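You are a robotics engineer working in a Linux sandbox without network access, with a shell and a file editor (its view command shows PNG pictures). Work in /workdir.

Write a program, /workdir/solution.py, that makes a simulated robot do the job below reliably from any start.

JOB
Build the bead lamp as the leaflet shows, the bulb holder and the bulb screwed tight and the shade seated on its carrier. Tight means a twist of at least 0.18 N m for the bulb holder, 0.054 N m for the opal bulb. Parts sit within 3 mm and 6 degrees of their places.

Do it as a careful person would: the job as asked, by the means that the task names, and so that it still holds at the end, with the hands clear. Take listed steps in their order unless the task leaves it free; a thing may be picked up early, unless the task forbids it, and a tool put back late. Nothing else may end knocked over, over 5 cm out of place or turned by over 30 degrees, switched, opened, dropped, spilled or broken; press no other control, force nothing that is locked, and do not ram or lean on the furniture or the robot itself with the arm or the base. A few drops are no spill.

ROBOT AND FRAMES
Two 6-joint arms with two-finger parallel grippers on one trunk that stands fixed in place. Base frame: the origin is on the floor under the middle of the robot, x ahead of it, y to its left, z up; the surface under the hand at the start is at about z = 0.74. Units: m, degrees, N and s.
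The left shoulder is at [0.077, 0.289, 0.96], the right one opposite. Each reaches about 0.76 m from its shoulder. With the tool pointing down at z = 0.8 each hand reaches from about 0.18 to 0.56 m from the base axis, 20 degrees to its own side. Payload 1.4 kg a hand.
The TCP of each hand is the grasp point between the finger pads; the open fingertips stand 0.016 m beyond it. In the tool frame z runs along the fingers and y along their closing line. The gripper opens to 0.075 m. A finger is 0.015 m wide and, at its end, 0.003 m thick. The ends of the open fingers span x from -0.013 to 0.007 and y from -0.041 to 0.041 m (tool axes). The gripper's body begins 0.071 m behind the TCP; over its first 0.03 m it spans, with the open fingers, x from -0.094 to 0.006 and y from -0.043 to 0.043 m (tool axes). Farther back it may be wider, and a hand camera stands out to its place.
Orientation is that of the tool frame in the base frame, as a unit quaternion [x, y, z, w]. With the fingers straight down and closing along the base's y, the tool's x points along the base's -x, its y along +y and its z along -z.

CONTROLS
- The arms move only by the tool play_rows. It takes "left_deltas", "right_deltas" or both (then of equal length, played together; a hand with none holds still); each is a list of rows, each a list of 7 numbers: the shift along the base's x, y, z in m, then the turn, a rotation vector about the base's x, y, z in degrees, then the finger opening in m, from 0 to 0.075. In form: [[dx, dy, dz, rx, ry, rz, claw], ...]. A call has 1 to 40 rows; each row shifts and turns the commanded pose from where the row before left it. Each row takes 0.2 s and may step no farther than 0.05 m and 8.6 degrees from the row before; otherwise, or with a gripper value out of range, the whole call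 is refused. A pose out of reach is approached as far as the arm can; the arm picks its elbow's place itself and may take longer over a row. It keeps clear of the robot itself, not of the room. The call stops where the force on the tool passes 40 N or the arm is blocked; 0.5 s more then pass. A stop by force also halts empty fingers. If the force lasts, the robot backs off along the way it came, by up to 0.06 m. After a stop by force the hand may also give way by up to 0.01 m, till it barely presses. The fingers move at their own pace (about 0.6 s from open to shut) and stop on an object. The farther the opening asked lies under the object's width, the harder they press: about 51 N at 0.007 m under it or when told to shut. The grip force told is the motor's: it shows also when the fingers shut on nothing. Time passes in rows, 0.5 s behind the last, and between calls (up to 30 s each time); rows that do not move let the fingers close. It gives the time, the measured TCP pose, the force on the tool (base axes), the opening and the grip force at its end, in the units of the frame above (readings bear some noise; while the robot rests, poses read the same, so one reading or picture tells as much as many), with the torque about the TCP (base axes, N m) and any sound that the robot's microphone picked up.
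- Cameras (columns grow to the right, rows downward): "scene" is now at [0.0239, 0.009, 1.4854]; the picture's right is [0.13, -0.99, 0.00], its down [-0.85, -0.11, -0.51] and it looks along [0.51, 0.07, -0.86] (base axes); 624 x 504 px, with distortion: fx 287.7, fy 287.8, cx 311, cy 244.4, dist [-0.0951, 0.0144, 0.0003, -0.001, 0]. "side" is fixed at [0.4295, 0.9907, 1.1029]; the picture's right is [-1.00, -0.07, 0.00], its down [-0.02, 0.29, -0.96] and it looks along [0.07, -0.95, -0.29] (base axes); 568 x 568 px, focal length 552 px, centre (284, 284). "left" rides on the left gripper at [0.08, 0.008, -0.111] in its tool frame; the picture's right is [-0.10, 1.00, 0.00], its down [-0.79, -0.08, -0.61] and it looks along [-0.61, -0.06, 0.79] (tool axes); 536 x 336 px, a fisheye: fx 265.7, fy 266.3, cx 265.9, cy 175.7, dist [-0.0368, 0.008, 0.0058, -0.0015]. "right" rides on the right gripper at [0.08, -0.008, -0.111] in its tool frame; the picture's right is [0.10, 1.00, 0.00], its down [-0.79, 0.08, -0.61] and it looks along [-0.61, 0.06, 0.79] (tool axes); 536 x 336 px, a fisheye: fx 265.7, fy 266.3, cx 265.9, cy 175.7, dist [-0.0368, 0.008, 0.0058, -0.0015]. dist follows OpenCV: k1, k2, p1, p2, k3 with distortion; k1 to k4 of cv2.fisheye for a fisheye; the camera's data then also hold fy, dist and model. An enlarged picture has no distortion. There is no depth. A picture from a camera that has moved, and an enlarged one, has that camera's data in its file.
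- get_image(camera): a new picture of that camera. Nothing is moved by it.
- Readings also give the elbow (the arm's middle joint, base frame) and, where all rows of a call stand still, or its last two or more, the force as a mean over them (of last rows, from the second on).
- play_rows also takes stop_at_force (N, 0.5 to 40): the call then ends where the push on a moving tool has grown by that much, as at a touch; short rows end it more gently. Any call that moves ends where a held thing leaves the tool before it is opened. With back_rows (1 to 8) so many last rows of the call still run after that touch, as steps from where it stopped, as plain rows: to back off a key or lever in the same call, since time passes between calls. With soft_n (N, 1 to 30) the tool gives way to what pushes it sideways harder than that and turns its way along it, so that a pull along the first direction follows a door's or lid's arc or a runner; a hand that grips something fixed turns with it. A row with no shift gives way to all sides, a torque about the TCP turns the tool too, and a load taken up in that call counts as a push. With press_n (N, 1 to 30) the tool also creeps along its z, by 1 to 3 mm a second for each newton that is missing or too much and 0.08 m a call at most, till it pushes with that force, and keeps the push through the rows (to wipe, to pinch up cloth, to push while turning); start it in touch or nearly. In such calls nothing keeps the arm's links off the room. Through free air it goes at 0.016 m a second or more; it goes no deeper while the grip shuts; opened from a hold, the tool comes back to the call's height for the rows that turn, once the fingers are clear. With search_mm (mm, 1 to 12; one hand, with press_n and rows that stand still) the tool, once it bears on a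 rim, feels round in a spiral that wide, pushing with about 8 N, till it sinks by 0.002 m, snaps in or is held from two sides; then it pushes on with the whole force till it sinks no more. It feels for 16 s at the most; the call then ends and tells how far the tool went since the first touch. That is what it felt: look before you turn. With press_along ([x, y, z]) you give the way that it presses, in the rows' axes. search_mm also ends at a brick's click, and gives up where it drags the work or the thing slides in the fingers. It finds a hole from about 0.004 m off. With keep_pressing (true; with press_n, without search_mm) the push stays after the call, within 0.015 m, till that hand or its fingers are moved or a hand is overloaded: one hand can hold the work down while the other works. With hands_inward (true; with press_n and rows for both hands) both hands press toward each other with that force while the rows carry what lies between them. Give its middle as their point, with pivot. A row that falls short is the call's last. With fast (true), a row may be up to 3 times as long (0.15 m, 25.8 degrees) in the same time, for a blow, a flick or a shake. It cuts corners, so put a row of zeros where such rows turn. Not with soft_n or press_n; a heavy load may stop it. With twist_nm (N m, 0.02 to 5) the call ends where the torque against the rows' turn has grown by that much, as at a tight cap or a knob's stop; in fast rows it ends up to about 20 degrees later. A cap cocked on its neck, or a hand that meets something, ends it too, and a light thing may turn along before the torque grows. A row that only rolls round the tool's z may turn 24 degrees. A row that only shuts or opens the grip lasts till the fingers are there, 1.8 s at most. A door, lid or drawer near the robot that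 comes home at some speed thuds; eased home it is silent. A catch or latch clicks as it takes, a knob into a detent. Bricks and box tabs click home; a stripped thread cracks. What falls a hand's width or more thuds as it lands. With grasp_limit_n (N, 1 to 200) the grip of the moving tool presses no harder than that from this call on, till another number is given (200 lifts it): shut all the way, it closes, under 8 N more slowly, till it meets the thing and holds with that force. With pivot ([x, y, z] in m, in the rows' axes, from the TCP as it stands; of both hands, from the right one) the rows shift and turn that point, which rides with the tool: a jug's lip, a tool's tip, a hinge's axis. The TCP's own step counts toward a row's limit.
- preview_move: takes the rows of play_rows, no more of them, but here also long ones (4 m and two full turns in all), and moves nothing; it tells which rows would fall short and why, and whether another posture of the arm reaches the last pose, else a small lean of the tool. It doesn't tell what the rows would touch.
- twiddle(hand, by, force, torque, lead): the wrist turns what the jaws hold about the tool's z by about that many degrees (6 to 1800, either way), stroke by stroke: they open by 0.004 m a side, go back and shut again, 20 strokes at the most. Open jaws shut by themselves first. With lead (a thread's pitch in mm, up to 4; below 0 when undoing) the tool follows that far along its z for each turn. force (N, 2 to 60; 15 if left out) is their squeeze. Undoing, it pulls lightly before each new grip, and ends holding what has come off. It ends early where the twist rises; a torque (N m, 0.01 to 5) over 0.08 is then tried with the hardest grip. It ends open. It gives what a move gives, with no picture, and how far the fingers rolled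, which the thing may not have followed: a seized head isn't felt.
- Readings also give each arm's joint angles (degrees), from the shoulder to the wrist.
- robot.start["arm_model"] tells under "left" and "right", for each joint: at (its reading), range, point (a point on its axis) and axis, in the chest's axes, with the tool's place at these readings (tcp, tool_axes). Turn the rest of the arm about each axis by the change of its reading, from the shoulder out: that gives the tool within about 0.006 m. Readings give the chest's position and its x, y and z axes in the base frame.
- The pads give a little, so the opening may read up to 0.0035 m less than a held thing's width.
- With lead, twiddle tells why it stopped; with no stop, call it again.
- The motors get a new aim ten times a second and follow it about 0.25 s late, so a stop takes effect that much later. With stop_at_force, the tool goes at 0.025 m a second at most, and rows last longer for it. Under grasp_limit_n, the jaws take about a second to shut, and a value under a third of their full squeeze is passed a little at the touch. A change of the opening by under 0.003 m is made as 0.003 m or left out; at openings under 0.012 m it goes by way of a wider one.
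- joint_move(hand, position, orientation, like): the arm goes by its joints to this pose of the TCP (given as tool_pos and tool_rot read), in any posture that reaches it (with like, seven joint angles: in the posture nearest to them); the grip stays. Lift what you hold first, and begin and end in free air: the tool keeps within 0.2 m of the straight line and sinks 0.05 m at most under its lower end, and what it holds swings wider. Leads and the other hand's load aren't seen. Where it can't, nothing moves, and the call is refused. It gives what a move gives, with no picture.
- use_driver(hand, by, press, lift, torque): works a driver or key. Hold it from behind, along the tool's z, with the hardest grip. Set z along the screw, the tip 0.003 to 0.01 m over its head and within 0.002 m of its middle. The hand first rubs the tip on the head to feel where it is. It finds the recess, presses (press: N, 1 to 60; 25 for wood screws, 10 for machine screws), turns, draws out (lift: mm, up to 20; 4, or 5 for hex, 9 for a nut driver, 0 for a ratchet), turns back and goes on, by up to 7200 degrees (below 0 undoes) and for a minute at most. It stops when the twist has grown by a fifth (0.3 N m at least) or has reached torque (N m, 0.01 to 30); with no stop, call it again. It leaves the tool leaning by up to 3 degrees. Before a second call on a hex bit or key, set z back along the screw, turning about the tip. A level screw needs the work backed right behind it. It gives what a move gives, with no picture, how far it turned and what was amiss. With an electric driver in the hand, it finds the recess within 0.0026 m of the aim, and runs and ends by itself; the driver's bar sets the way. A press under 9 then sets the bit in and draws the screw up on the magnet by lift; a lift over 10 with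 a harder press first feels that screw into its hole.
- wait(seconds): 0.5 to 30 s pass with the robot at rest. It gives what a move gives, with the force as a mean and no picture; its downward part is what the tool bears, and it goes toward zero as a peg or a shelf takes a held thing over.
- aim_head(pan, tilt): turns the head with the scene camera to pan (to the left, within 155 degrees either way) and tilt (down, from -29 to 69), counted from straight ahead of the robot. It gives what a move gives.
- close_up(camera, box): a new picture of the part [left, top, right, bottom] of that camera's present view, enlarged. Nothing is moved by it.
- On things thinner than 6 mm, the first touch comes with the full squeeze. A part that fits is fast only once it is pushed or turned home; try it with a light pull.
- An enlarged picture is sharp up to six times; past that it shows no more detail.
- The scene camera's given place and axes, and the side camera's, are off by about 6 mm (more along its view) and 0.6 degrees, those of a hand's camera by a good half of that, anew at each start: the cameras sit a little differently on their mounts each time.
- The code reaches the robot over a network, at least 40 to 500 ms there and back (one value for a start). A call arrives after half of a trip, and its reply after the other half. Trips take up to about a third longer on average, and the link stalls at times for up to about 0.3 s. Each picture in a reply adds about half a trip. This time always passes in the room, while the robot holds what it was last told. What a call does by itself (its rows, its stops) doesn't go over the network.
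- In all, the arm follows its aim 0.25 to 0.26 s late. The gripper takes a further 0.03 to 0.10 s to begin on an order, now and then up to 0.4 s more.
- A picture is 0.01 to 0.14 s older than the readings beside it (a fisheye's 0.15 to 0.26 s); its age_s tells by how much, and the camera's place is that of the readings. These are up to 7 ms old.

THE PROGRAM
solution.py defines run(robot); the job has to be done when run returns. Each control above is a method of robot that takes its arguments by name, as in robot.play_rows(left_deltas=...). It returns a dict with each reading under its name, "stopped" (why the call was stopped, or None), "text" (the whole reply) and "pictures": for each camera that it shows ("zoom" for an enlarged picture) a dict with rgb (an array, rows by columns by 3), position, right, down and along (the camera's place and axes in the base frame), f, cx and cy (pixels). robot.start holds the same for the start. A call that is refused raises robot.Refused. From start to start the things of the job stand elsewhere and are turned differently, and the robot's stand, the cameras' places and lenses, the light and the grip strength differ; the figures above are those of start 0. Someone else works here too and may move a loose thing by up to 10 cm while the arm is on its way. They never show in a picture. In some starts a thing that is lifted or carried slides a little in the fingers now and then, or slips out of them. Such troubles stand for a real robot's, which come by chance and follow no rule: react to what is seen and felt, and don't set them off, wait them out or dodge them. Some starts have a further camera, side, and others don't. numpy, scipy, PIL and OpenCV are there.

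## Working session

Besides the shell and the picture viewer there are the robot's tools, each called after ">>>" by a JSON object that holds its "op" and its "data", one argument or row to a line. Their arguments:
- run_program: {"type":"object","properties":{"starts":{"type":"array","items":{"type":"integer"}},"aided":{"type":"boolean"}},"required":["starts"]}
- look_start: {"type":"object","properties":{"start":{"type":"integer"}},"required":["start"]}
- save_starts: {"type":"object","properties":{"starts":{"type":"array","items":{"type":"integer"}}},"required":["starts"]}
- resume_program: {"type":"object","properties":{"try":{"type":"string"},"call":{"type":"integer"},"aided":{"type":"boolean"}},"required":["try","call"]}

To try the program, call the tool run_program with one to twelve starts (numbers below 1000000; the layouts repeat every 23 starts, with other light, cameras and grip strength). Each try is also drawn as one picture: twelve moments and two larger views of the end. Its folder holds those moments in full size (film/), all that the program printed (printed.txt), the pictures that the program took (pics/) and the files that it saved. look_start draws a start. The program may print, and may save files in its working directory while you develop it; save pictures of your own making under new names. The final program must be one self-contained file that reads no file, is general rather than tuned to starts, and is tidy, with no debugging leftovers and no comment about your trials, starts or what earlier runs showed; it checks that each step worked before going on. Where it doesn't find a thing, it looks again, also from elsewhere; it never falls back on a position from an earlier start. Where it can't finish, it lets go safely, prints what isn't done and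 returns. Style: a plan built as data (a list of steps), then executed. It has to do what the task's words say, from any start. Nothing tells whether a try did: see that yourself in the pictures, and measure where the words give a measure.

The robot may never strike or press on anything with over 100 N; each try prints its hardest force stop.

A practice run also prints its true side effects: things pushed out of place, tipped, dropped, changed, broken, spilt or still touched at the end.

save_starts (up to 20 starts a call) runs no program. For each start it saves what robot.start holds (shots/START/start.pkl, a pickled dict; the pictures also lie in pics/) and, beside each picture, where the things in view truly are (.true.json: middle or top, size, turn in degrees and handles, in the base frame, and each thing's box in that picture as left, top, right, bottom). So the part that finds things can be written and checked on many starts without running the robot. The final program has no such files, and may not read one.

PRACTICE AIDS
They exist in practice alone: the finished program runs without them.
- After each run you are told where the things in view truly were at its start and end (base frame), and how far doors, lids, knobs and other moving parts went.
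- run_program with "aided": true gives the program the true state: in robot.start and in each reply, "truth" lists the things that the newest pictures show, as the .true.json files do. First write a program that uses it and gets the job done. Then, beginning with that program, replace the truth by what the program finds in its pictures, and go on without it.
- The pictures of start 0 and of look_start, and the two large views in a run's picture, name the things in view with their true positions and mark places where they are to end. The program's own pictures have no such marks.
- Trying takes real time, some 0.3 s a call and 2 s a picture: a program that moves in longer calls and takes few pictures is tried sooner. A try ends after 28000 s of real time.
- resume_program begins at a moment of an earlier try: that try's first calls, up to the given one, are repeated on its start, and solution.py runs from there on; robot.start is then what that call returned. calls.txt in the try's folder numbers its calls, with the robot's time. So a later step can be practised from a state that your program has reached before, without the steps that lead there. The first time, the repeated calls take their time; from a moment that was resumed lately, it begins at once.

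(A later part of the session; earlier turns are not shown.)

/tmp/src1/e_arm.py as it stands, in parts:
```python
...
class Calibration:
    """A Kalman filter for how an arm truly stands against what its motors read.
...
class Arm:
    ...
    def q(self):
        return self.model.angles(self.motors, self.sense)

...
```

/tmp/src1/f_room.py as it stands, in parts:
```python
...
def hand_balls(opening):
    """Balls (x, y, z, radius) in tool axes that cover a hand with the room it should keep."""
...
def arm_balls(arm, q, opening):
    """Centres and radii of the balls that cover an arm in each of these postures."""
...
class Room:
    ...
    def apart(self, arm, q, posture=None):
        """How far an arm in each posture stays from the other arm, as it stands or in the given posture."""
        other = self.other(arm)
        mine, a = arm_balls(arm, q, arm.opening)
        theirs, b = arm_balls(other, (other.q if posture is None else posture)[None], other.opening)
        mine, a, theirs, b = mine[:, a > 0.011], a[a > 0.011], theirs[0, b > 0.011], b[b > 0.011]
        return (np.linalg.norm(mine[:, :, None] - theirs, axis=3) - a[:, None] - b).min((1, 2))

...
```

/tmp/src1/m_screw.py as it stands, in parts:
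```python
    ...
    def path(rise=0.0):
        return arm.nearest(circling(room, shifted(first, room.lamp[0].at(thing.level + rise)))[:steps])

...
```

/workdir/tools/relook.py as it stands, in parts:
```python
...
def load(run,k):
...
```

```bash
cd /workdir; cat exp/dev.py; cat exp/watchdog.py; cat tools/build.py; cat tools/sub.py; cat tools/sm.sh; cat tools/offers.py
```

```text
import pickle as _pk, time as _time
NAMES={'weighted lamp foot':'foot','blue lamp bead':'blue','cream lamp bead':'cream','red lamp bead':'red','green lamp bead':'green','brass shade carrier':'carrier','coiled rope shade':'shade','bulb holder':'holder','opal bulb':'bulb','drilled bulb block':'block'}
np.set_printoptions(precision=2,suppress=True,linewidth=170)
_LOG=open('log.txt','w',buffering=1)
def log(*a): print(*a,file=_LOG)
MM=np.array([1e3,1e3,1e3,57.3,57.3,57.3])
def draw_view(v,things):
    im=v.rgb[:,:,::-1].copy()
    for t in things:
        for p in outline(v,t,things)[1]: cv2.circle(im,tuple(int(x) for x in (p*16)),14,(0,255,0),-1,cv2.LINE_AA,4)
    return im
class Spy:
    """logs every call"""
    def __init__(s,robot):
        s._r=robot;s.start=robot.start;s.Refused=robot.Refused;s.n=0;s.truth={};s.last=robot.start;s.note(robot.start)
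    def note(s,r):
        for t in r.get('truth') or []:
            if t['name'] in NAMES: s.truth[NAMES[t['name']]]=t
    def __getattr__(s,name):
        f=getattr(s._r,name)
        def g(**k):
            r=f(**k);s.n+=1;s.note(r)
            if 't' in r: s.last=r
            if name not in('get_image','close_up'):
                side='left' if 'left_deltas' in k or k.get('hand')=='left' else 'right'
                opts={a:b for a,b in k.items() if 'deltas' not in a}
                extra=[l for l in r['text'].split('\n') if l and not l.startswith(('t:','left_','right_','chest','head pan','left joints','right joints'))]
                log('  #%d t=%.1f %s %s%d'%(s.n,r.get('t',0),name[:4],side[0],len(k.get(side+'_deltas',[]))),opts or '',r.get(side+'_tool_pos'),'F',r.get(side+'_force'),'M',r.get(side+'_moment'),r.get(side+'_opening'),r.get(side+'_gripper_force'),r['stopped'] or '',' | '.join(extra)[:400])
            return r
        return g
_look,_match=look,match
_count=[0];_last=[None]
def match(room,eyes,*a,**k):
    r=_match(room,eyes,*a,**k);_last[0]=eyes,r[1];return r
HH=dict(foot=85,blue=19,cream=16.5,red=14.5,green=12,carrier=8,shade=66,holder=21,bulb=35,block=11)
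def true_note(room,arm):
    t=arm.held or (room.lamp[-1] if room.lamp else None);tr=room.robot.truth
    if t is None or not room.lamp or np.linalg.norm(off_axis(room,t))>0.03: return ''
    s='| %s off %s lev %.1f tilt %.1f'%(t.name[:3],(1e3*off_axis(room,t)[:2]).round(1).tolist(),1e3*t.level,angle(t.axis,UP))
    if t.name in tr and 'foot' in tr:
        d=1e3*(np.array(tr[t.name]['centre'])-tr['foot']['centre']);e=1e3*(t.at(HH[t.name]/1e3)-room.lamp[0].at(0.085))
        s+=' ERR %s tilt %s yaw %s/%s ft %s'%((e-d).round(1).tolist(),tr[t.name].get('tilt'),tr[t.name].get('yaw'),tr['foot'].get('yaw'),tr['foot'].get('tilt'))
    return s
def look(room,arms,*a,**k):
    T0=[x.T for x in arms];t0=_time.process_time()
    old={n:t.centre for n,t in room.things.items()};g0=arms[0].grip
    st=_pk.loads(_pk.dumps(state(room)));st.update(doubts={n:t.doubt for n,t in room.things.items()},sides=[x.side for x in arms],args=[x.name if isinstance(x,Thing) else x for x in a])
    r=_look(room,arms,*a,**k);_count[0]+=1
    st['truth']=room.robot.truth;_pk.dump(st,open('look%03d.pkl'%_count[0],'wb'))
    log('look%d'%_count[0],' '.join('%s %s'%(x.side[0],(gap(T,x.T)*MM).round(1).tolist()) for x,T in zip(arms,T0)),' '.join('%s%.0f'%(t.name[:3],100*s) for t,s in r.items()),
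        'grip %s'%(gap(g0,arms[0].grip)*MM).round(1).tolist() if arms[0].held is not None else '',
        {n[:3]:(1e3*(t.centre-old[n])).round(1).tolist() for n,t in room.things.items() if np.linalg.norm(t.centre-old[n])>0.0012 and t not in room.lamp[1:] and t is not arms[0].held} or '','%.1fs'%(_time.process_time()-t0),true_note(room,arms[0]))
    eyes,ev=_last[0];ims=[draw_view(v,ev) for e in eyes for v in e.views];h=max(i.shape[0] for i in ims)
    cv2.imwrite('look%03d.jpg'%_count[0],np.hstack([np.pad(i,((0,h-i.shape[0]),(0,0),(0,0))) for i in ims]))
    return r
_survey=survey;_sc=[0]
def survey(room):
    t0=_time.process_time();v=_survey(room);_sc[0]+=1
    log('SURVEY',_sc[0],'front %.3f'%room.front,{n:t.centre.round(3).tolist()+[round(angle(t.axis,UP))] for n,t in room.things.items()},'%.1fs'%(_time.process_time()-t0))
    cv2.imwrite('survey%d.jpg'%_sc[0],draw_view(v,list(room.things.values())))
    return v
def state(room):
    return dict(n=room.robot.n,things={n:t.T for n,t in room.things.items()},lamp=[t.name for t in room.lamp],tight=[t.name for t in room.lamp if t.tight],front=room.front,head=room.head,fixtures=[(t.pieces[0].points,t.T) for t in room.fixtures[1:]],
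      arms=[dict({k:v for k,v in a.__dict__.items() if k not in('robot','model','held')},x=a.model.x,P=a.model.P,held=a.held and a.held.name) for a in room.arms])
def save(room,name):
    d=dict(state(room),start={k:v for k,v in room.robot.start.items() if k!='truth'} if name in('foot',) else None)
    _pk.dump(d,open(name+'.pkl','wb'));log('SAVED',name,room.robot.n)
def restore(robot,run,name):
    robot=Spy(robot);d=_pk.load(open('/workdir/runs/%s/%s.pkl'%(run,name),'rb'));robot.n=d['n']
    robot.start=d.get('start') or _pk.load(open('/workdir/shots/6/start.pkl','rb'));room=Room(robot)
    room.things={n:Thing(n,SHAPES[n],T) for n,T in d['things'].items()};room.lamp=[room.things[n] for n in d['lamp']];room.front=d['front'];room.head=d.get('head')
    for t in room.things.values(): t.doubt,t.tight=0.001,t.name in d.get('tight',[])
    room.fixtures+=[Thing('leaflet',[Piece(p,None)],T) for p,T in d.get('fixtures',[])]
    for a,s in zip(room.arms,d['arms']):
        a.model.x,a.model.P=s.pop('x'),s.pop('P');h=s.pop('held');a.__dict__.update(s);a.held=room.things[h] if h else None
    return room
def lag(arm): return np.degrees(arm.command-arm.motors-arm.bias)
_follow=Arm.follow
def follow(arm,path,*a,**k):
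    q0=arm.q;r=_follow(arm,path,*a,**k)
    log('     miss',(gap(arm.model.forward(np.array(path)[-1]),arm.T)*MM).round(1).tolist(),'dq',np.degrees(arm.q-q0).round(1).tolist(),'lag',np.degrees(arm.command-arm.motors).round(2).tolist(),'lev',(100*levers(arm.q)[1:4]).round().tolist())
    print(int(arm.side=='left'),int(k.get('free',True) and not r),k.get('rest',1),a[0] if a else k.get('pace',1),int(arm.held is not None),*np.degrees(np.r_[arm.q-q0,arm.command-arm.motors]).round(3),*levers(arm.q).round(3),*arm.sense,*np.degrees(arm.q).round(1),file=_LAG)
    return r
_LAG=open('lag.txt','w',buffering=1)
Arm.follow=follow

import traceback as _tb
def report(e):
    tb=_tb.extract_tb(e.__traceback__)
    msg='TROUBLE t=%.0f %s%s @ %s'%(_room[0].robot.last.get('t',0),'' if isinstance(e,Trouble) else type(e).__name__+' ',str(e)[:150],'>'.join(f.name for f in tb[1:] if not f.name.startswith('_')))
    log(msg);print(msg[:110])
    if not isinstance(e,Trouble): log(''.join(_tb.format_exception(e)))
_room=[None];_perform=perform;_t0=_time.time()
def perform(room,action,name):
    _room[0]=room;save(room,name);t=room.robot.last.get('t',0);r=_perform(room,action,name)
    log('STEP',name,r,'t=%.0f dt=%.0f real=%.0f cpu=%.0f'%(room.robot.last.get('t',0),room.robot.last.get('t',0)-t,_time.time()-_t0,_time.process_time()));return r
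def _traced(f):
    def _g(*a,**k):
        log('>>',f.__name__,*[x.name if isinstance(x,Thing) else x.side if isinstance(x,Arm) else '' for x in a]);return f(*a,**k)
    return _g
for _n in 'take put_down rake enter align lower recover search_lamp search_table free_hand call_watcher seen_on_lamp'.split(): globals()[_n]=_traced(globals()[_n])
_stroke=stroke
def stroke(arm,thing,path,twists):
    n=len(twists);r=_stroke(arm,thing,path,twists);log('STROKE',thing.name,len(path),r,twists[n:]);return r
import os as _os, threading as _th, faulthandler as _fh, sys as _sys
def watchdog(seconds):
    _fh.dump_traceback_later(seconds, exit=True, file=open('watchdog.txt','w'))
    t=_th.Timer(seconds+5,lambda:_os._exit(3));t.daemon=True;t.start()
import sys,re
parts=sys.argv[1:]
out=[]
for p in parts:
    t=open(p).read()
    t=re.sub(r'^from [a-z]_\w+ import \*\n','',t,flags=re.M)
    out.append(t.strip('\n'))
open('/workdir/solution.py','w').write('\n\n\n'.join(out)+'\n')
def sub(f,a,b):
    f='/workdir/'+f;s=open(f).read();assert s.count(a)==1,(f,a,s.count(a));open(f,'w').write(s.replace(a,b))
def between(f,a,b,new):
    f='/workdir/'+f;s=open(f).read();assert s.count(a)==1,(f,a,s.count(a));i=s.index(a);j=s.index(b,i+1) if b else len(s);open(f,'w').write(s[:i]+new+s[j:])
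# usage: sm.sh run  -> steps and troubles
cd /workdir; for d in runs/$1_*; do echo "$d: $(grep -E '^STEP' $d/log.txt | awk '{printf "%s%s:%s ", substr($2,1,3), ($3=="True"?"":"!"), substr($5,4)}') $(grep -E '^STEP' $d/log.txt | tail -1 | cut -d' ' -f6-) takes $(grep -c '>> take' $d/log.txt) aligns $(grep -c '>> align' $d/log.txt)"; done
import re,glob,sys,collections
for name in 'blu cre red gre car hol bul'.split():
  out=[]
  for f in sorted(g for a in sys.argv[1:] for g in glob.glob('/workdir/runs/%s_*/log.txt'%a)):
    seq=None
    for l in open(f):
        if l.startswith('>> enter'): seq=[]
        elif seq is not None:
            if l.startswith('>> align'): seq.append('|')
            elif l.startswith('look') and '| ' in l:
                m=re.search(r'\| (\w+) off \[(.*?), (.*?)\] lev (\S+) tilt (\S+)',l);seq.append((m[1],float(m[4]),float(m[5])))
            elif l.startswith(('>>','TROUBLE')):
                S=[s for s in seq if s!='|']
                if S and S[0][0]==name:
                    meet=204 if name=='bul' else 170
                    out.append(f.split('/')[-2][9:]+':'+''.join('|' if s=='|' else '.' if s[1]>meet+1 else ' %.0f'%s[1]+('/%.0f'%s[2] if s[2]>4 else '') for s in seq))
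                seq=None
  print(name,' ; '.join(out))
```

```bash
cd /workdir; python3 tools/offers.py 026 027 | tail -80; cat tools/regress.py; cat /tmp/t6.py
```

```text
blu 1:|... 154 ; 10:|. 156 ; 25:|.. 160 ; 3:|. 157 ; 30:|. 157 ; 36:|. 157 ; 4:|.... 158 ; 44:|. 156 ; 11:|. 157 ; 12:|. 157 ; 14:|. 154 ; 15:|.. 159 ; 16:|.. 159 ; 17:|. 156 ; 18:|.. 158 ; 19:|. 154 ; 20:|.. 159 ; 22:|. 156 ; 36:|. 160 ; 6:|. 157
cre 1:|. 160 ; 10:|.... 157 ; 25:|. 167 155 ; 3:|. 158 ; 30:|. 156 ; 36:|. 159/11 ; 4:|. 159 ; 44:|. 157 ; 11:|.. 167/14 169/6.|. 159 ; 12:|.. 154 ; 14:|. 158 ; 15:| 170 169 168/15.|.. 162 ; 16:|. 158 ; 17:|.. 156 ; 18:|... 168/11 168/19.|.. 156 156 ; 19:|. 158 ; 20:|. 159 ; 22:|. 155 ; 36:|. 158 ; 6:|. 166/29 ; 6:|. 162
red 1:|. 158 ; 10:|. 159 ; 25:|.. 168 166/6.|.. 159 ; 3:|.. 160 ; 30:|. 157 ; 36:|....|....|.. 160 154 164|..... 168/17.|.....|... 158 ; 4:|... 154 ; 44:|. 156 ; 11:|.. 158 ; 12:|. 157 ; 14:|. 156 ; 15:|.... 160 ; 16:|. 159 ; 17:|... 156 ; 19:|. 156 ; 20:|... 160 ; 22:|. 157 ; 36:|. 158 ; 6:|.. 166 153
gre 1:|. 157 ; 10:|... 156 ; 25:|. 157 ; 3:|. 156 ; 30:|. 160 ; 4:|.... 158 ; 44:|. 157 ; 11:|.... 158 ; 12:|. 156 ; 14:|. 166 148 ; 15:|. 156 ; 16:|.. 156 ; 17:|. 156 ; 19:|.. 155 ; 20:|.. 169 166/11.|... 160 ; 22:|.... 158 ; 36:|.... 168 166/6.|... 162 ; 6:|. 156
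car 1:|. 161 ; 10:|.... 160 ; 25:|. 162 ; 3:|... 158 ; 30:|. 157 ; 4:|.... 170 155 ; 44:|. 157 ; 11:|. 160 ; 12:|. 157 ; 14:|.. 158 ; 15:|. 159 ; 16:|. 157 ; 17:|. 157 ; 19:|. 155 ; 20:|. 160 ; 22:|... 169/17..|.. 156 ; 36:|. 158 ; 6:|. 158
hol 1:|. 166 ; 10:|.... 166 ; 25:|. 170 170.|. 168 ; 3:|. 167 ; 30:|. 166 ; 4:|. 166 ; 44:|.... 169 170.|.. 166 ; 11:|. 166 ; 12:|.. 167 ; 14:|.. 166 ; 15:|. 169 170.|... 166 ; 16:|. 166 ; 17:|. 166 ; 19:|.. 166 ; 20:|. 167 ; 22:|. 166 ; 36:|... 169 169.|. 166 ; 6:|. 166
bul 1:|... 197 ; 10:|.. 193 ; 10:|.... 203 196 ; 25:|. 196 ; 3:|. 197 ; 30:|. 195 ; 4:|. 197 ; 44:|. 196 ; 11:|. 196 ; 12:|. 196 ; 14:|. 196 ; 15:|. 196 ; 16:|.. 196 ; 17:|. 195 ; 19:|. 196 ; 20:|. 196 ; 22:|.... 195 ; 36:|.... 198 ; 6:|. 196
"""regress.py tag runs... : replay all logged looks; summary by kind."""
import sys;sys.path.insert(0,'/workdir/tools')
from relook import *
import relook as RL
from multiprocessing import Pool
def one(job):
    run,k=job
    try:
        room,arms,args,tr=load(run,k)
        if not args: return None
        t=args[0];held=arms[0].held is t;g0=arms[0].grip;t0=time.process_time()
        if t.name=='carrier' and room.lamp and room.lamp[-1].name in SCREWED: t=room.lamp[-1];kind='screw'
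        elif held: kind='over' if room.lamp and np.linalg.norm(off_axis(room,t))<0.03 else 'held'
        else: kind='on' if t in room.lamp else 'table'
        if ONLY and not re.search(ONLY,kind+' '+t.name): return None
        r=RL.look(room,arms,*args);e=err(room,t,tr)
        if kind in('held','table') and t.name in tr: e=1e3*(t.at(HH[t.name]/1e3)-tr[t.name]['centre'])
        tt=tr.get(t.name,{}).get('tilt');
        return dict(run=run,k=k,name=t.name,kind=kind,share=r.get(t,-1),e=e,tilt=np.nan if tt is None else angle(t.axis,UP)-tt,grip=gap(g0,arms[0].grip)*MM if held else np.zeros(6),cpu=time.process_time()-t0,n=len(arms))
    except Exception as x:
        print('EXC',job,repr(x)[:80]);return None
ONLY=os.environ.get('ONLY')
def summary(res,worst=0):
    for kind in('table','held','over','on','screw'):
        for group in(BEADS,('foot',),('carrier',),('holder',),('bulb',),('shade',)):
            R=[r for r in res if r['kind']==kind and r['name'] in group]
            if not R: continue
            sh=np.array([r['share'] for r in R]);E=np.array([r['e'] for r in R]);xy=np.hypot(E[:,0],E[:,1]);tl=np.abs([r['tilt'] for r in R]);g=np.array([np.linalg.norm(r['grip'][:3]) for r in R])
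            p=lambda v:'%.1f/%.1f/%.1f'%tuple(np.nanpercentile(v,[50,90,100]))
            print('%-5s %-5s n%3d share %2d/%2d/%2d xy %s z %+.1f %s tilt %s grip %s cpu %.1f'%(kind,group[0][:5],len(R),*(100*np.percentile(sh,[0,10,50])),p(xy),np.nanmedian(E[:,2]),p(np.abs(E[:,2])),p(tl),p(g),np.mean([r['cpu'] for r in R])))
if __name__=='__main__':
    jobs=[(os.path.basename(d),int(f[-7:-4])) for a in sys.argv[2:] for d in sorted(glob.glob('/workdir/runs/%s*'%a)) for f in sorted(glob.glob(d+'/look*.pkl'))]
    with Pool(2) as P: res=[r for r in P.map(one,jobs,4) if r]
    pickle.dump(res,open('/tmp/reg_%s.pkl'%sys.argv[1],'wb'));summary(res)
import sys;sys.path.insert(0,'/workdir/tools')
import fake as F, numpy as np, time
for run,k,turn in (('026_start36','look072',0),('026_start10','look087',45),('026_start10','look087',-45),('026_start36','look072',35),('026_start4','look115',25),('026_start4','look062',-30)):
    room=F.load(run,k);arm=[a for a in room.arms if a.held][0];t=arm.held;room.robot.width=arm.width
    for a in room.arms: room.robot.open[a.side]=a.opening
    arm.grip=F.turned(arm.grip,F.about(F.Y,np.radians(turn)),np.zeros(3));arm.carry();t0=time.time()
    try:
        F.recover(room);print(run,k,t.name,'ok',t.centre.round(3),round(F.angle(t.axis,F.UP)),'%.1fs'%(time.time()-t0))
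    except F.Trouble as e: print(run,k,t.name,e)
```

```bash
cd /workdir; grep -l "other arm" runs/*/log.txt; grep -h "other arm" runs/02[4-7]*/log.txt | cut -c1-260; grep -n -B6 -A6 "other arm" runs/027_start36/log.txt | cut -c1-250 | head -40; cat tools/fake.py | head -80
```

```text
runs/024_start9/log.txt
runs/027_start36/log.txt
  #911 t=1366.0 play l4  [0.3592, 0.1589, 0.9712] F [2.5, -2.2, -0.5] M [0.08, 0.01, -0.05] 0.0257 26.3  left hand out of reach, approached as far as the arm can: row 1 (row 1: the arm would meet the other arm; short by 0.011 m and 3.0 degrees) | stops so far:
  #918 t=1374.8 play l3  [0.3579, 0.1587, 0.9675] F [-1.0, -0.4, -1.1] M [0.01, 0.04, 0.05] 0.0257 26.2  left hand out of reach, approached as far as the arm can: row 2 (row 2: the arm would meet the other arm; short by 0.003 m and 1.0 degrees) | stops so far:
  #545 t=829.3 play l28  [0.3793, 0.056, 0.9936] F [0.3, -0.3, 0.6] M [0.0, 0.0, 0.0] 0.075 0.0 stopped in row 28 (left hand): the arm was blocked (arm near the other arm); the commanded pose is now the measured one stops so far: 1 | stopped in row 28 (left ha
TROUBLE t=829 the left arm was stopped on its way: stopped in row 28 (left hand): the arm was blocked (arm near the other arm); the commanded pose is now the measur @ screw>thread>hover>call_watcher>travel
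  #587 t=893.6 play r4  [0.3818, -0.1117, 1.0026] F [-0.3, -2.0, 0.0] M [-0.02, -0.02, 0.02] 0.0428 16.2  right hand out of reach, approached as far as the arm can: row 1 (row 1: the arm would meet the other arm; short by 0.003 m and 1.0 degrees) | stops so fa
  #588 t=894.5 play r2  [0.3818, -0.1117, 1.0026] F [-1.9, -2.1, -0.3] M [-0.02, 0.01, 0.01] 0.0428 15.8  right hand out of reach, approached as far as the arm can: row 1 (row 1: the arm would meet the other arm; short by 0.007 m and 1.0 degrees) | stops so fa
  #589 t=895.3 play r2  [0.3818, -0.1117, 1.0026] F [-1.8, -1.8, -0.4] M [-0.01, 0.02, -0.01] 0.0428 16.6  right hand out of reach, approached as far as the arm can: row 1 (row 1: the arm would meet the other arm; short by 0.004 m and 0.0 degrees) | stops so f
  #598 t=902.5 play r2  [0.3829, -0.1114, 1.0009] F [-1.3, -2.0, -0.6] M [-0.04, 0.0, 0.06] 0.0428 16.7  right hand out of reach, approached as far as the arm can: row 1 (row 1: the arm would meet the other arm; short by 0.005 m and 1.0 degrees) | stops so far
684-  #541 t=814.6 play r7  [0.4393, -0.2829, 0.8023] F [0.6, -0.6, -3.0] M [-0.02, -0.05, 0.01] 0.043 14.4  
685-     miss [-2.1, 0.1, -3.1, 0.0, 0.6, 0.0] dq [0.0, -5.5, -2.3, 8.4, 0.1, -0.0] lag [0.19, -1.46, 0.54, -0.48, 0.31, 0.12] lev [35.0, 24.0, 4.0]
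686-look92 r [-0.6, -0.1, -0.2, -0.0, 0.1, -0.0] bul97 red91 cre91 foo100 blo94 car41 blu33 grip [-0.8, 1.5, -0.1, -0.6, -0.3, -0.0]  0.6s 
687-  #544 t=822.8 play r32  [0.3848, -0.112, 1.0206] F [2.1, 3.6, 1.8] M [0.02, 0.09, 0.07] 0.043 14.5  
688-     miss [1.3, -0.9, -0.8, 0.7, -0.1, 0.5] dq [52.0, -20.5, -5.4, 28.3, -51.8, -78.7] lag [0.85, -0.57, 0.25, 0.57, -0.91, 1.56] lev [31.0, 28.0, 4.0]
689->> call_watcher  right  
690:  #545 t=829.3 play l28  [0.3793, 0.056, 0.9936] F [0.3, -0.3, 0.6] M [0.0, 0.0, 0.0] 0.075 0.0 stopped in row 28 (left hand): the arm was blocked (arm near the other arm); the commanded pose is now the measured one stops so far: 1 | stopped in r
691-     miss [3.2, 13.0, -0.8, 0.9, 0.7, 2.4] dq [-81.3, 23.8, -11.6, -33.1, -39.6, 51.6] lag [0.0, 0.0, 0.0, 0.0, 0.0, 0.0] lev [34.0, 30.0, 5.0]
692:TROUBLE t=829 the left arm was stopped on its way: stopped in row 28 (left hand): the arm was blocked (arm near the other arm); the commanded pose is now the measur @ screw>thread>hover>call_watcher>travel
693->> recover 
694->> free_hand  right
695-  #546 t=830.4 play r2  [0.3842, -0.1136, 1.023] F [-0.2, -1.5, -2.4] M [0.02, -0.01, 0.0] 0.043 15.2  stops so far: 1
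696-     miss [-0.5, -1.4, -3.2, -0.7, 0.6, 0.0] dq [-0.1, -0.0, -0.8, 1.6, 0.1, -0.2] lag [0.81, -0.97, -0.61, 0.79, -1.04, 1.72] lev [31.0, 28.0, 4.0]
697-  #547 t=836.6 play l28  [0.1609, 0.4568, 1.0064] F [2.5, 1.1, -0.4] M [0.03, -0.07, -0.08] 0.075 0.1  stops so far: 1
698-     miss [1.2, 1.0, 0.3, 0.3, -0.0, 0.1] dq [81.2, -23.6, 11.6, 33.2, 39.4, -51.8] lag [0.31, -0.82, 0.54, 0.47, 0.23, 0.14] lev [18.0, 25.0, -1.0]
--
733-look98 r [0.9, -0.6, 0.6, -0.0, -0.0, -0.1] l [0.2, -0.2, -0.6, 0.1, 0.0, 0.1] bul99 red100 gre100 cre100 foo95 hol88 sha100 blo96 car93 blu94 grip [2.7, -1.7, 2.4, 0.7, 5.1, 2.7] {'blo': [-1.6, -0.2, -0.0]} 1.2s | bul off [2.2, -6.0] lev 231.0 t
734-  #582 t=891.2 play r6  [0.382, -0.1125, 1.0029] F [-1.7, -1.5, -1.4] M [-0.03, -0.01, 0.0] 0.0428 16.1  stops so far: 1
735-     miss [-0.6, -2.2, -0.8, -0.5, 0.4, 0.1] dq [-1.3, 1.7, -0.8, 0.5, 4.7, -0.8] lag [-0.06, 0.32, -1.46, 0.89, 0.2, 0.75] lev [33.0, 27.0, 2.0]
736-look99 r [-0.2, 0.1, -0.8, -0.1, 0.2, 0.1] l [-0.1, -0.4, -0.0, -0.0, 0.0, 0.0] bul97 red100 gre100 cre94 foo98 hol88 sha93 blo98 car94 blu94 grip [-0.5, -0.7, -0.2, 0.0, -0.3, 1.4] {'sha': [0.1, 1.3, 0.0]} 0.8s | bul off [-1.0, -1.7] lev 213.5 t
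737->> enter  
738->> align     
739:  #587 t=893.6 play r4  [0.3818, -0.1117, 1.0026] F [-0.3, -2.0, 0.0] M [-0.02, -0.02, 0.02] 0.0428 16.2  right hand out of reach, approached as far as the arm can: row 1 (row 1: the arm would meet the other arm; short by 0.003 m and 1.0 degrees)
740-     miss [-0.1, -2.6, 5.2, 0.5, 0.4, -0.1] dq [-0.1, 0.0, 0.0, -0.1, 0.1, -0.0] lag [0.74, 0.97, 0.01, -0.63, -1.24, 1.73] lev [33.0, 27.0, 2.0]
741:  #588 t=894.5 play r2  [0.3818, -0.1117, 1.0026] F [-1.9, -2.1, -0.3] M [-0.02, 0.01, 0.01] 0.0428 15.8  right hand out of reach, approached as far as the arm can: row 1 (row 1: the arm would meet the other arm; short by 0.007 m and 1.0 degrees)
742-     miss [-0.9, -2.2, 5.1, -0.0, -0.5, -0.1] dq [0.0, -0.0, 0.0, -0.0, -0.1, 0.0] lag [0.6, 1.58, 0.01, -0.97, 0.14, 1.73] lev [33.0, 27.0, 2.0]
743:  #589 t=895.3 play r2  [0.3818, -0.1117, 1.0026] F [-1.8, -1.8, -0.4] M [-0.01, 0.02, -0.01] 0.0428 16.6  right hand out of reach, approached as far as the arm can: row 1 (row 1: the arm would meet the other arm; short by 0.004 m and 0.0 degrees
744-     miss [-0.9, -2.2, 5.1, -0.0, -0.5, -0.1] dq [0.0, -0.0, 0.0, -0.0, -0.0, 0.0] lag [0.6, 2.2, 0.01, -1.31, 0.4, 1.73] lev [33.0, 27.0, 2.0]
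745-  #590 t=896.4 play r2  [0.3818, -0.1116, 1.0025] F [-0.3, -1.5, -0.5] M [-0.02, 0.01, 0.0] 0.0428 16.3  stops so far: 1
746-     miss [-0.9, -2.1, 5.0, -0.0, -0.5, -0.1] dq [0.0, 0.0, -0.0, -0.0, -0.0, 0.0] lag [0.59, 2.47, 0.02, -1.64, 0.65, 1.72] lev [33.0, 27.0, 2.0]
747-  #591 t=897.5 play r2  [0.3822, -0.1121, 1.0017] F [0.0, 0.7, 0.1] M [-0.05, 0.02, -0.01] 0.0428 16.5  stops so far: 1
748-     miss [-0.5, -2.6, 4.3, -0.2, -0.4, -0.1] dq [-0.1, 0.2, -0.0, 0.0, -0.0, -0.0] lag [0.68, 2.31, 0.04, -1.99, 0.92, 1.75] lev [33.0, 27.0, 2.0]
749-  #592 t=898.5 play r2  [0.382, -0.1117, 1.0016] F [-1.4, -1.6, -0.9] M [-0.03, 0.02, -0.04] 0.0428 16.1  stops so far: 1
750-     miss [-0.3, -2.5, 4.2, 0.0, -0.1, 0.1] dq [0.1, 0.1, -0.0, 0.0, -0.0, 0.1] lag [0.82, 2.42, 0.09, -1.96, 0.93, 1.9] lev [33.0, 27.0, 1.0]
751-look100 r [-0.2, 1.0, -0.1, 0.1, 0.1, 0.2] l [0.1, -0.4, 0.0, -0.0, -0.0, -0.0] bul98 red96 gre100 cre94 foo98 hol74 sha89 blo97 car96 blu94 grip [0.2, 0.2, -0.0, -0.3, 0.2, -0.0]  0.8s | bul off [-0.6, -1.9] lev 212.3 tilt 0.6 ERR [-0.3, 0.0, 0.
752-  #597 t=901.5 play r4  [0.3838, -0.1106, 1.0037] F [0.7, 1.1, 0.9] M [0.01, 0.1, -0.01] 0.0428 16.3  stops so far: 1
753-     miss [1.5, -0.8, 6.3, -0.0, -0.4, -0.0] dq [0.2, 0.1, -0.1, -0.5, -0.8, 0.1] lag [0.89, 2.0, 0.78, -2.27, 0.24, 1.81] lev [33.0, 27.0, 2.0]
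754:  #598 t=902.5 play r2  [0.3829, -0.1114, 1.0009] F [-1.3, -2.0, -0.6] M [-0.04, 0.0, 0.06] 0.0428 16.7  right hand out of reach, approached as far as the arm can: row 1 (row 1: the arm would meet the other arm; short by 0.005 m and 1.0 degrees) 
755-     miss [0.2, -1.6, 3.8, -0.4, -0.5, 0.9] dq [-0.0, -0.1, 0.7, -0.4, 0.1, 0.0] lag [0.9, 2.66, 0.09, -1.03, 1.47, 2.81] lev [33.0, 27.0, 2.0]
756-  #599 t=903.6 play r2  [0.3835, -0.1106, 1.0008] F [0.3, 0.2, -0.7] M [0.03, -0.05, -0.05] 0.0428 16.1  stops so far: 1
"""Kinematic dry run of the whole plan on stored layouts."""
import sys,os,time,pickle,traceback;sys.path.insert(0,'/workdir/tools')
os.environ['OMP_NUM_THREADS']='1';os.environ['OPENBLAS_NUM_THREADS']='1'
import glob,re
import numpy as np
src='\n'.join(re.sub(r'^from [a-z]_\w+ import \*\n','',open(f).read(),flags=re.M) for f in sorted(glob.glob('/workdir/src/[a-z]_*.py')))
open('/tmp/fake_src.py','w').write(src);exec(compile(src,'/tmp/fake_src.py','exec'))
FRICTION*=1e-3;STIFFNESS*=1e6
out=[]
class Fake:
    Refused=KeyError
    def __init__(s):
        s.start=pickle.load(open('/workdir/shots/0/start.pkl','rb'));s.t=0;s.calls=0;s.width=0.03;s.open={'left':.075,'right':.075};s.turned=0;s.worst=1
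    def play_rows(s,grasp_limit_n=None,**k):
        (key,rows),=k.items();side=key[:-7];arm=[a for a in s.room.arms if a.side==side][0];T=arm.reading.copy()
        for r in rows: T=pose(rot(np.radians(r[3:6]))@T[:3,:3],T[:3,3]+r[:3])
        s.t+=0.2*len(rows)+0.8;s.calls+=1
        s.open[side]=rows[-1][6] or s.width
        m=0.07
        if s.screwing is not None and rows[-1][6]==0 and arm.held is None:
            th=s.screwing;th.T=shifted(th.T,UP*THREADS[th.name][2]*sum(r[5] for r in rows)/360)
            if th.level<LEVELS[th.name][2]: th.T[2,3]=TABLE+LEVELS[th.name][2];m=0.5
        return {'stopped':None,side+'_tool_rot':Rotation.from_matrix(T[:3,:3]).as_quat(),side+'_tool_pos':T[:3,3],side+'_opening':s.open[side],side+'_moment':[0,0,m]}
    screwing=None
def look(room,arms,*a,**k):
    room.square_up();room.robot.t+=0.7*len(arms);room.robot.pics+=len(arms)
    for a in arms: a.carry()
    return {t:1.0 for t in room.things.values()}
def survey(room):
    for a in room.arms:
        if a.held is None: room.park(a)
_take,_stroke,_cw,_lower,_bs=take,stroke,call_watcher,lower,best_stroke
def take(room,arm,thing,P,G):
    room.robot.width=GRIPS[thing.name][2];room.robot.screwing=None
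    out.append('%s%s%d'%(thing.name[:3],arm.side[0].upper(),angle((P@G)[:3,2],-UP)));return _take(room,arm,thing,P,G)
def best_stroke(room,thing):
    r=_bs(room,thing);room.robot.screwing=thing;room.robot.width=GRIPS[thing.name][2];out.append('[%s%d/%d]'%(r[0].side[0].upper(),r[2]*STEP,angle(r[1][:3,2],-UP)));return r
def call_watcher(room,arm,*a):
    r=_cw(room,arm,*a);out[-1]+='>%d'%angle(arm.T[:3,2],-UP)+('' if len(r)>1 else '!');return r
def lower(room,arm):
    _lower(room,arm);out[-1]+='_%d'%(1000*(arm.held.level-LEVELS[arm.held.name][2]))
_rake=rake
def rake(room,t,sh):
    out.append('RAKE');_rake(room,t,sh);room.things[t.name]=t;out.append(str(t.centre[:2].round(2)))
def make(s):
    f=Fake();f.pics=0;room=f.room=Room(f)
    for a in room.arms: a.model.x*=0;a.motors=a.command=PARKED[a.side];a.reading=a.origin@chain(a.motors)[0]
    Ts,room.front,fx=pickle.load(open('/workdir/shots/layout%d.pkl'%s,'rb'))
    room.things={n:Thing(n,SHAPES[n],T) for n,T in Ts.items()};room.fixtures+=[Thing('leaflet',[Piece(p,None)],T) for p,T in fx]
    return room
if __name__=='__main__':
  for s in map(int,sys.argv[1:]):
    t0=time.time();out.clear();room=make(s);f=room.robot
    for words,action,name in PLAN:
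        try:
            action(room,within_reach(room,name))
            if name=='foot': out.append(str(room.lamp[0].T[:2,3].round(2)))
        except Trouble as e:
            out.append('TROUBLE(%s: %s)'%(name,e))
            if os.environ.get('TB'): traceback.print_exc()
            break
    else: withdraw(room)
    print(s,' '.join(out),'| %ds %dc %dp cpu%d'%(f.t,f.calls,f.pics,time.time()-t0),flush=True)
def load(run,name):
    d=pickle.load(open('/workdir/runs/%s/%s.pkl'%(run,name),'rb'));f=Fake();f.pics=0
    f.start=pickle.load(open('/workdir/runs/%s/foot.pkl'%run,'rb'))['start'];room=f.room=Room(f)
    room.things={n:Thing(n,SHAPES[n],T) for n,T in d['things'].items()};room.lamp=[room.things[n] for n in d['lamp']];room.front=d['front'];room.head=d['head']
    room.fixtures+=[Thing('leaflet',[Piece(p,None)],T) for p,T in d['fixtures']]
    for a,s in zip(room.arms,d['arms']):
        a.model.x,a.model.P=s.pop('x'),s.pop('P');h=s.pop('held');a.__dict__.update(s);a.held=room.things[h] if h else None
        a.command=a.motors.copy();a.bias*=0
    return room
```

```bash
cd /workdir; cat tools/relook.py; nproc
```

```text
"""Offline replay of logged looks."""
import sys,os,time,pickle,glob,re,json
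os.environ['OMP_NUM_THREADS']='1';os.environ['OPENBLAS_NUM_THREADS']='1'
import numpy as np
_src='\n'.join(re.sub(r'^from [a-z]_\w+ import \*\n','',open(f).read(),flags=re.M) for f in sorted(glob.glob(os.environ.get('SRC','/workdir/src')+'/[a-z]_*.py')))
exec(compile(_src,'src','exec'));cv2.setNumThreads(1)
np.set_printoptions(precision=1,suppress=True,linewidth=170)
MM=np.array([1e3,1e3,1e3,57.3,57.3,57.3])
HH=dict(foot=85,blue=19,cream=16.5,red=14.5,green=12,carrier=8,shade=66,holder=21,bulb=35,block=11)
def _pic(f):
    d=json.load(open(f[:-4]+'.json'));d['rgb']=cv2.imread(f)[:,:,::-1];return d
class Tape:
    def __init__(s,run,n):
        fs=[f for f in sorted(glob.glob('/workdir/runs/%s/pics/*.png'%run),key=lambda f:int(os.path.basename(f).split('_')[0])) if not os.path.basename(f).startswith('000')]
        s.fs=fs[sum(int(l.split()[0])<=n and l.split()[3] in('get_image','close_up') for l in open('/workdir/runs/%s/calls.txt'%run)):]
        s.start=pickle.load(open('/workdir/runs/%s/foot.pkl'%run,'rb'))['start']
    def get_image(s,camera):
        while not s.fs[0].endswith('_%s.png'%camera): s.fs.pop(0)
        return dict(pictures={camera:_pic(s.fs.pop(0))})
    def close_up(s,camera,box):
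        assert 'zoom' in s.fs[0],s.fs[0]
        return dict(pictures={'zoom':_pic(s.fs.pop(0))})
def load(run,k):
    d=pickle.load(open('/workdir/runs/%s/look%03d.pkl'%(run,k),'rb'));room=Room(Tape(run,d['n']))
    room.things={n:Thing(n,SHAPES[n],T) for n,T in d['things'].items()};room.lamp=[room.things[n] for n in d['lamp']];room.front=d['front'];room.head=d['head']
    for n,t in room.things.items(): t.doubt,t.tight=d['doubts'][n],n in d.get('tight',[])
    room.fixtures+=[Thing('leaflet',[Piece(p,None)],T) for p,T in d['fixtures']]
    for a,s in zip(room.arms,d['arms']):
        a.model.x,a.model.P=s.pop('x'),s.pop('P');h=s.pop('held');a.__dict__.update(s);a.held=room.things[h] if h else None
    arms=[a for s in d['sides'] for a in room.arms if a.side==s]
    return room,arms,[room.things[x] if isinstance(x,str) else x for x in d['args']],d['truth']
LAST=[None];_match=match
def match(room,eyes,*a,**k):
    r=_match(room,eyes,*a,**k);LAST[0]=eyes,r[1];return r
def draw(v,things,only=None,crop=None):
    im=(255*(v.rgb[:,:,::-1]/255.)**0.8).astype(np.uint8).copy();k=1
    if crop is not None:
        uv=v.project(apply(crop.T,crop.dots));c=(uv.min(0)+uv.max(0))/2;h=0.65*(uv.max(0)-uv.min(0)).max();k=200/h
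        M=np.array([[k,0,200-k*c[0]],[0,k,200-k*c[1]]]);im=cv2.warpAffine(im,M,(400,400),flags=cv2.INTER_CUBIC)
    for t in things:
        if t.name=='hand' or only and t is not only: continue
        P,uv,nr,col=outline(v,t,things)
        if len(P)<1: continue
        gain=v.f/np.linalg.norm(P.mean(0)-v.T[:3,3]);o,q=snap(v,uv,nr,col,max(2.5,0.0006*gain),gain,0.7*(t.name in BEADS))
        for p,oo,qq in zip(uv,o,q):
            if crop is not None: p=M@np.r_[p,1]
            cv2.circle(im,tuple(int(x) for x in (p*16)),18,(0,255,0) if qq>0.3 else (0,0,255) if qq<0.1 else (0,200,255),-1,cv2.LINE_AA,4)
    return im
def err(room,t,tr):
    """Estimate less truth, against the foot if it is seen."""
    if t.name not in tr: return np.full(3,np.nan)
    e=t.at(HH[t.name]/1e3)-np.array(tr[t.name]['centre'])
    if 'foot' in tr and t.name!='foot': e=e-(room.things['foot'].at(0.085)-tr['foot']['centre'])
    return 1e3*e
def relook(run,k,show=False,crop=True):
    room,arms,args,tr=load(run,k);t=args[0] if args else None;g0=arms[0].grip;T0=t.T if t else None;t0=time.time()
    r=look(room,arms,*args);ims=None
    if show:
        eyes,ev=LAST[0];ims=[draw(e.views[-1],ev,crop=t if crop else None) for e in eyes]
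    line='%s %d %s %.2f'%(run,k,t.name[:3],r.get(t,-1))+(' grip %s'%(gap(g0,arms[0].grip)*MM) if arms[0].held else ' moved %s'%(gap(T0,t.T)*MM))+' err %s tilt %.1f/%s %.1fs'%(err(room,t,tr),angle(t.axis,UP),tr.get(t.name,{}).get('tilt'),time.time()-t0)
    return line,ims,room,arms,t,r,tr
def sheet(ims,cols=4,name='/workdir/view/a.png'):
    h=max(i.shape[0] for i in ims);w=max(i.shape[1] for i in ims);ims=[np.pad(i,((0,h-i.shape[0]),(0,w-i.shape[1]),(0,0))) for i in ims]
    ims+=[ims[0]*0]*(-len(ims)%cols);cv2.imwrite(name,np.vstack([np.hstack(ims[i:i+cols]) for i in range(0,len(ims),cols)]))
if __name__=='__main__':
    ims=[]
    for a in sys.argv[1:]:
        run,ks=a.split(':')
        for k in ks.split(','):
            r=relook(run,int(k),True,not os.environ.get('FULL'));print(r[0]);ims+=r[1]
    sheet(ims,int(os.environ.get('COLS',4)))
2
```

```bash
cd /workdir; cat > /tmp/t7.py <<'E'
import sys;sys.path.insert(0,'/workdir/tools')
from relook import *
def rd(room):
    out=[]
    for a in room.arms:
        b=copy.copy(a);b.model=Calibration(a.origin);b.model.x*=0;out.append(arm_balls(b,a.motors[None],a.opening))
    (m,a),(t,b)=out;D=np.linalg.norm(m[0][:,None]-t[0],axis=2)-a[:,None]-b;D[a<0.011]=1;D[:,b<0.011]=1
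    i,j=np.unravel_index(D.argmin(),D.shape);hb=hand_balls(0.05)
    return D.min(),[ (1000*hb[k]).round().tolist() if k<len(hb) else k-len(hb) for k in (i,j)]
rows=[]
for d in sorted(glob.glob('/workdir/runs/02[67]_*')):
    run=os.path.basename(d)
    for f in sorted(glob.glob(d+'/look*.pkl')):
        s=pickle.load(open(f,'rb'))
        if len(s['sides'])==2:
            room,arms,args,tr=load(run,int(f[-7:-4]))
            rows.append((rd(room),room.apart(arms[0],arms[0].q[None])[0],run,f[-7:-4],args[0].name))
rows.sort(key=lambda r:r[0][0]);seen=set()
for r in rows:
    if (r[2],r[4]) not in seen and len(seen)<14: seen.add((r[2],r[4]));print('read %.3f'%r[0][0],r[0][1],'true %.3f'%r[1],*r[2:])
for r in rows:
    if r[2]=='027_start36' and r[4]=='bulb': print('read %.3f'%r[0][0],r[0][1],'true %.3f'%r[1],*r[2:])
E
timeout 500 python3 /tmp/t7.py
```

```text
read 0.018 [[-83.0, 11.0, -82.0, 16.0], [-83.0, -34.0, -82.0, 16.0]] true 0.036 027_start11 053 carrier
read 0.022 [[-83.0, -11.0, -82.0, 16.0], [-83.0, -34.0, -82.0, 16.0]] true 0.039 027_start11 021 cream
read 0.025 [[-44.0, 25.0, -105.0, 40.0], [-83.0, -11.0, -82.0, 16.0]] true 0.043 026_start1 027 red
read 0.025 [[-83.0, 34.0, -82.0, 16.0], [-83.0, -34.0, -82.0, 16.0]] true 0.038 026_start25 077 holder
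read 0.026 [[-83.0, 34.0, -82.0, 16.0], [89.0, -9.0, -122.0, 24.0]] true 0.023 027_start22 086 bulb
read 0.029 [[-83.0, -11.0, -82.0, 16.0], [-83.0, -34.0, -82.0, 16.0]] true 0.039 027_start15 015 cream
read 0.032 [[-83.0, 34.0, -82.0, 16.0], [-83.0, -34.0, -82.0, 16.0]] true 0.039 027_start11 087 bulb
read 0.034 [[-83.0, -11.0, -82.0, 16.0], [-83.0, -34.0, -82.0, 16.0]] true 0.043 027_start15 030 red
read 0.034 [[-83.0, 34.0, -82.0, 16.0], [-44.0, -25.0, -105.0, 40.0]] true 0.057 027_start36 017 blue
read 0.036 [[-83.0, 34.0, -82.0, 16.0], [-44.0, -25.0, -105.0, 40.0]] true 0.056 026_start36 015 blue
read 0.036 [[-83.0, -11.0, -82.0, 16.0], [-83.0, -34.0, -82.0, 16.0]] true 0.037 027_start15 004 blue
read 0.037 [[-83.0, -11.0, -82.0, 16.0], [-44.0, -25.0, -105.0, 40.0]] true 0.059 026_start36 071 green
read 0.038 [[-83.0, 11.0, -82.0, 16.0], [-44.0, -25.0, -105.0, 40.0]] true 0.039 027_start16 049 carrier
read 0.039 [[-83.0, 34.0, -82.0, 16.0], [-83.0, -34.0, -82.0, 16.0]] true 0.054 027_start36 069 holder
read 0.047 [[-44.0, -25.0, -105.0, 40.0], [-83.0, -34.0, -82.0, 16.0]] true 0.061 027_start36 101 bulb
read 0.048 [[-44.0, -25.0, -105.0, 40.0], [-83.0, -34.0, -82.0, 16.0]] true 0.062 027_start36 100 bulb
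read 0.048 [[-44.0, -25.0, -105.0, 40.0], [-83.0, -34.0, -82.0, 16.0]] true 0.062 027_start36 099 bulb
read 0.048 [[-44.0, -25.0, -105.0, 40.0], [-83.0, -34.0, -82.0, 16.0]] true 0.064 027_start36 098 bulb
read 0.049 [[-44.0, -25.0, -105.0, 40.0], [-83.0, -34.0, -82.0, 16.0]] true 0.063 027_start36 102 bulb
read 0.051 [[-44.0, -25.0, -105.0, 40.0], [-83.0, -34.0, -82.0, 16.0]] true 0.064 027_start36 103 bulb
read 0.059 [[-44.0, -25.0, -105.0, 40.0], [-83.0, -34.0, -82.0, 16.0]] true 0.073 027_start36 105 bulb
read 0.059 [[-44.0, -25.0, -105.0, 40.0], [-83.0, -34.0, -82.0, 16.0]] true 0.072 027_start36 104 bulb
```

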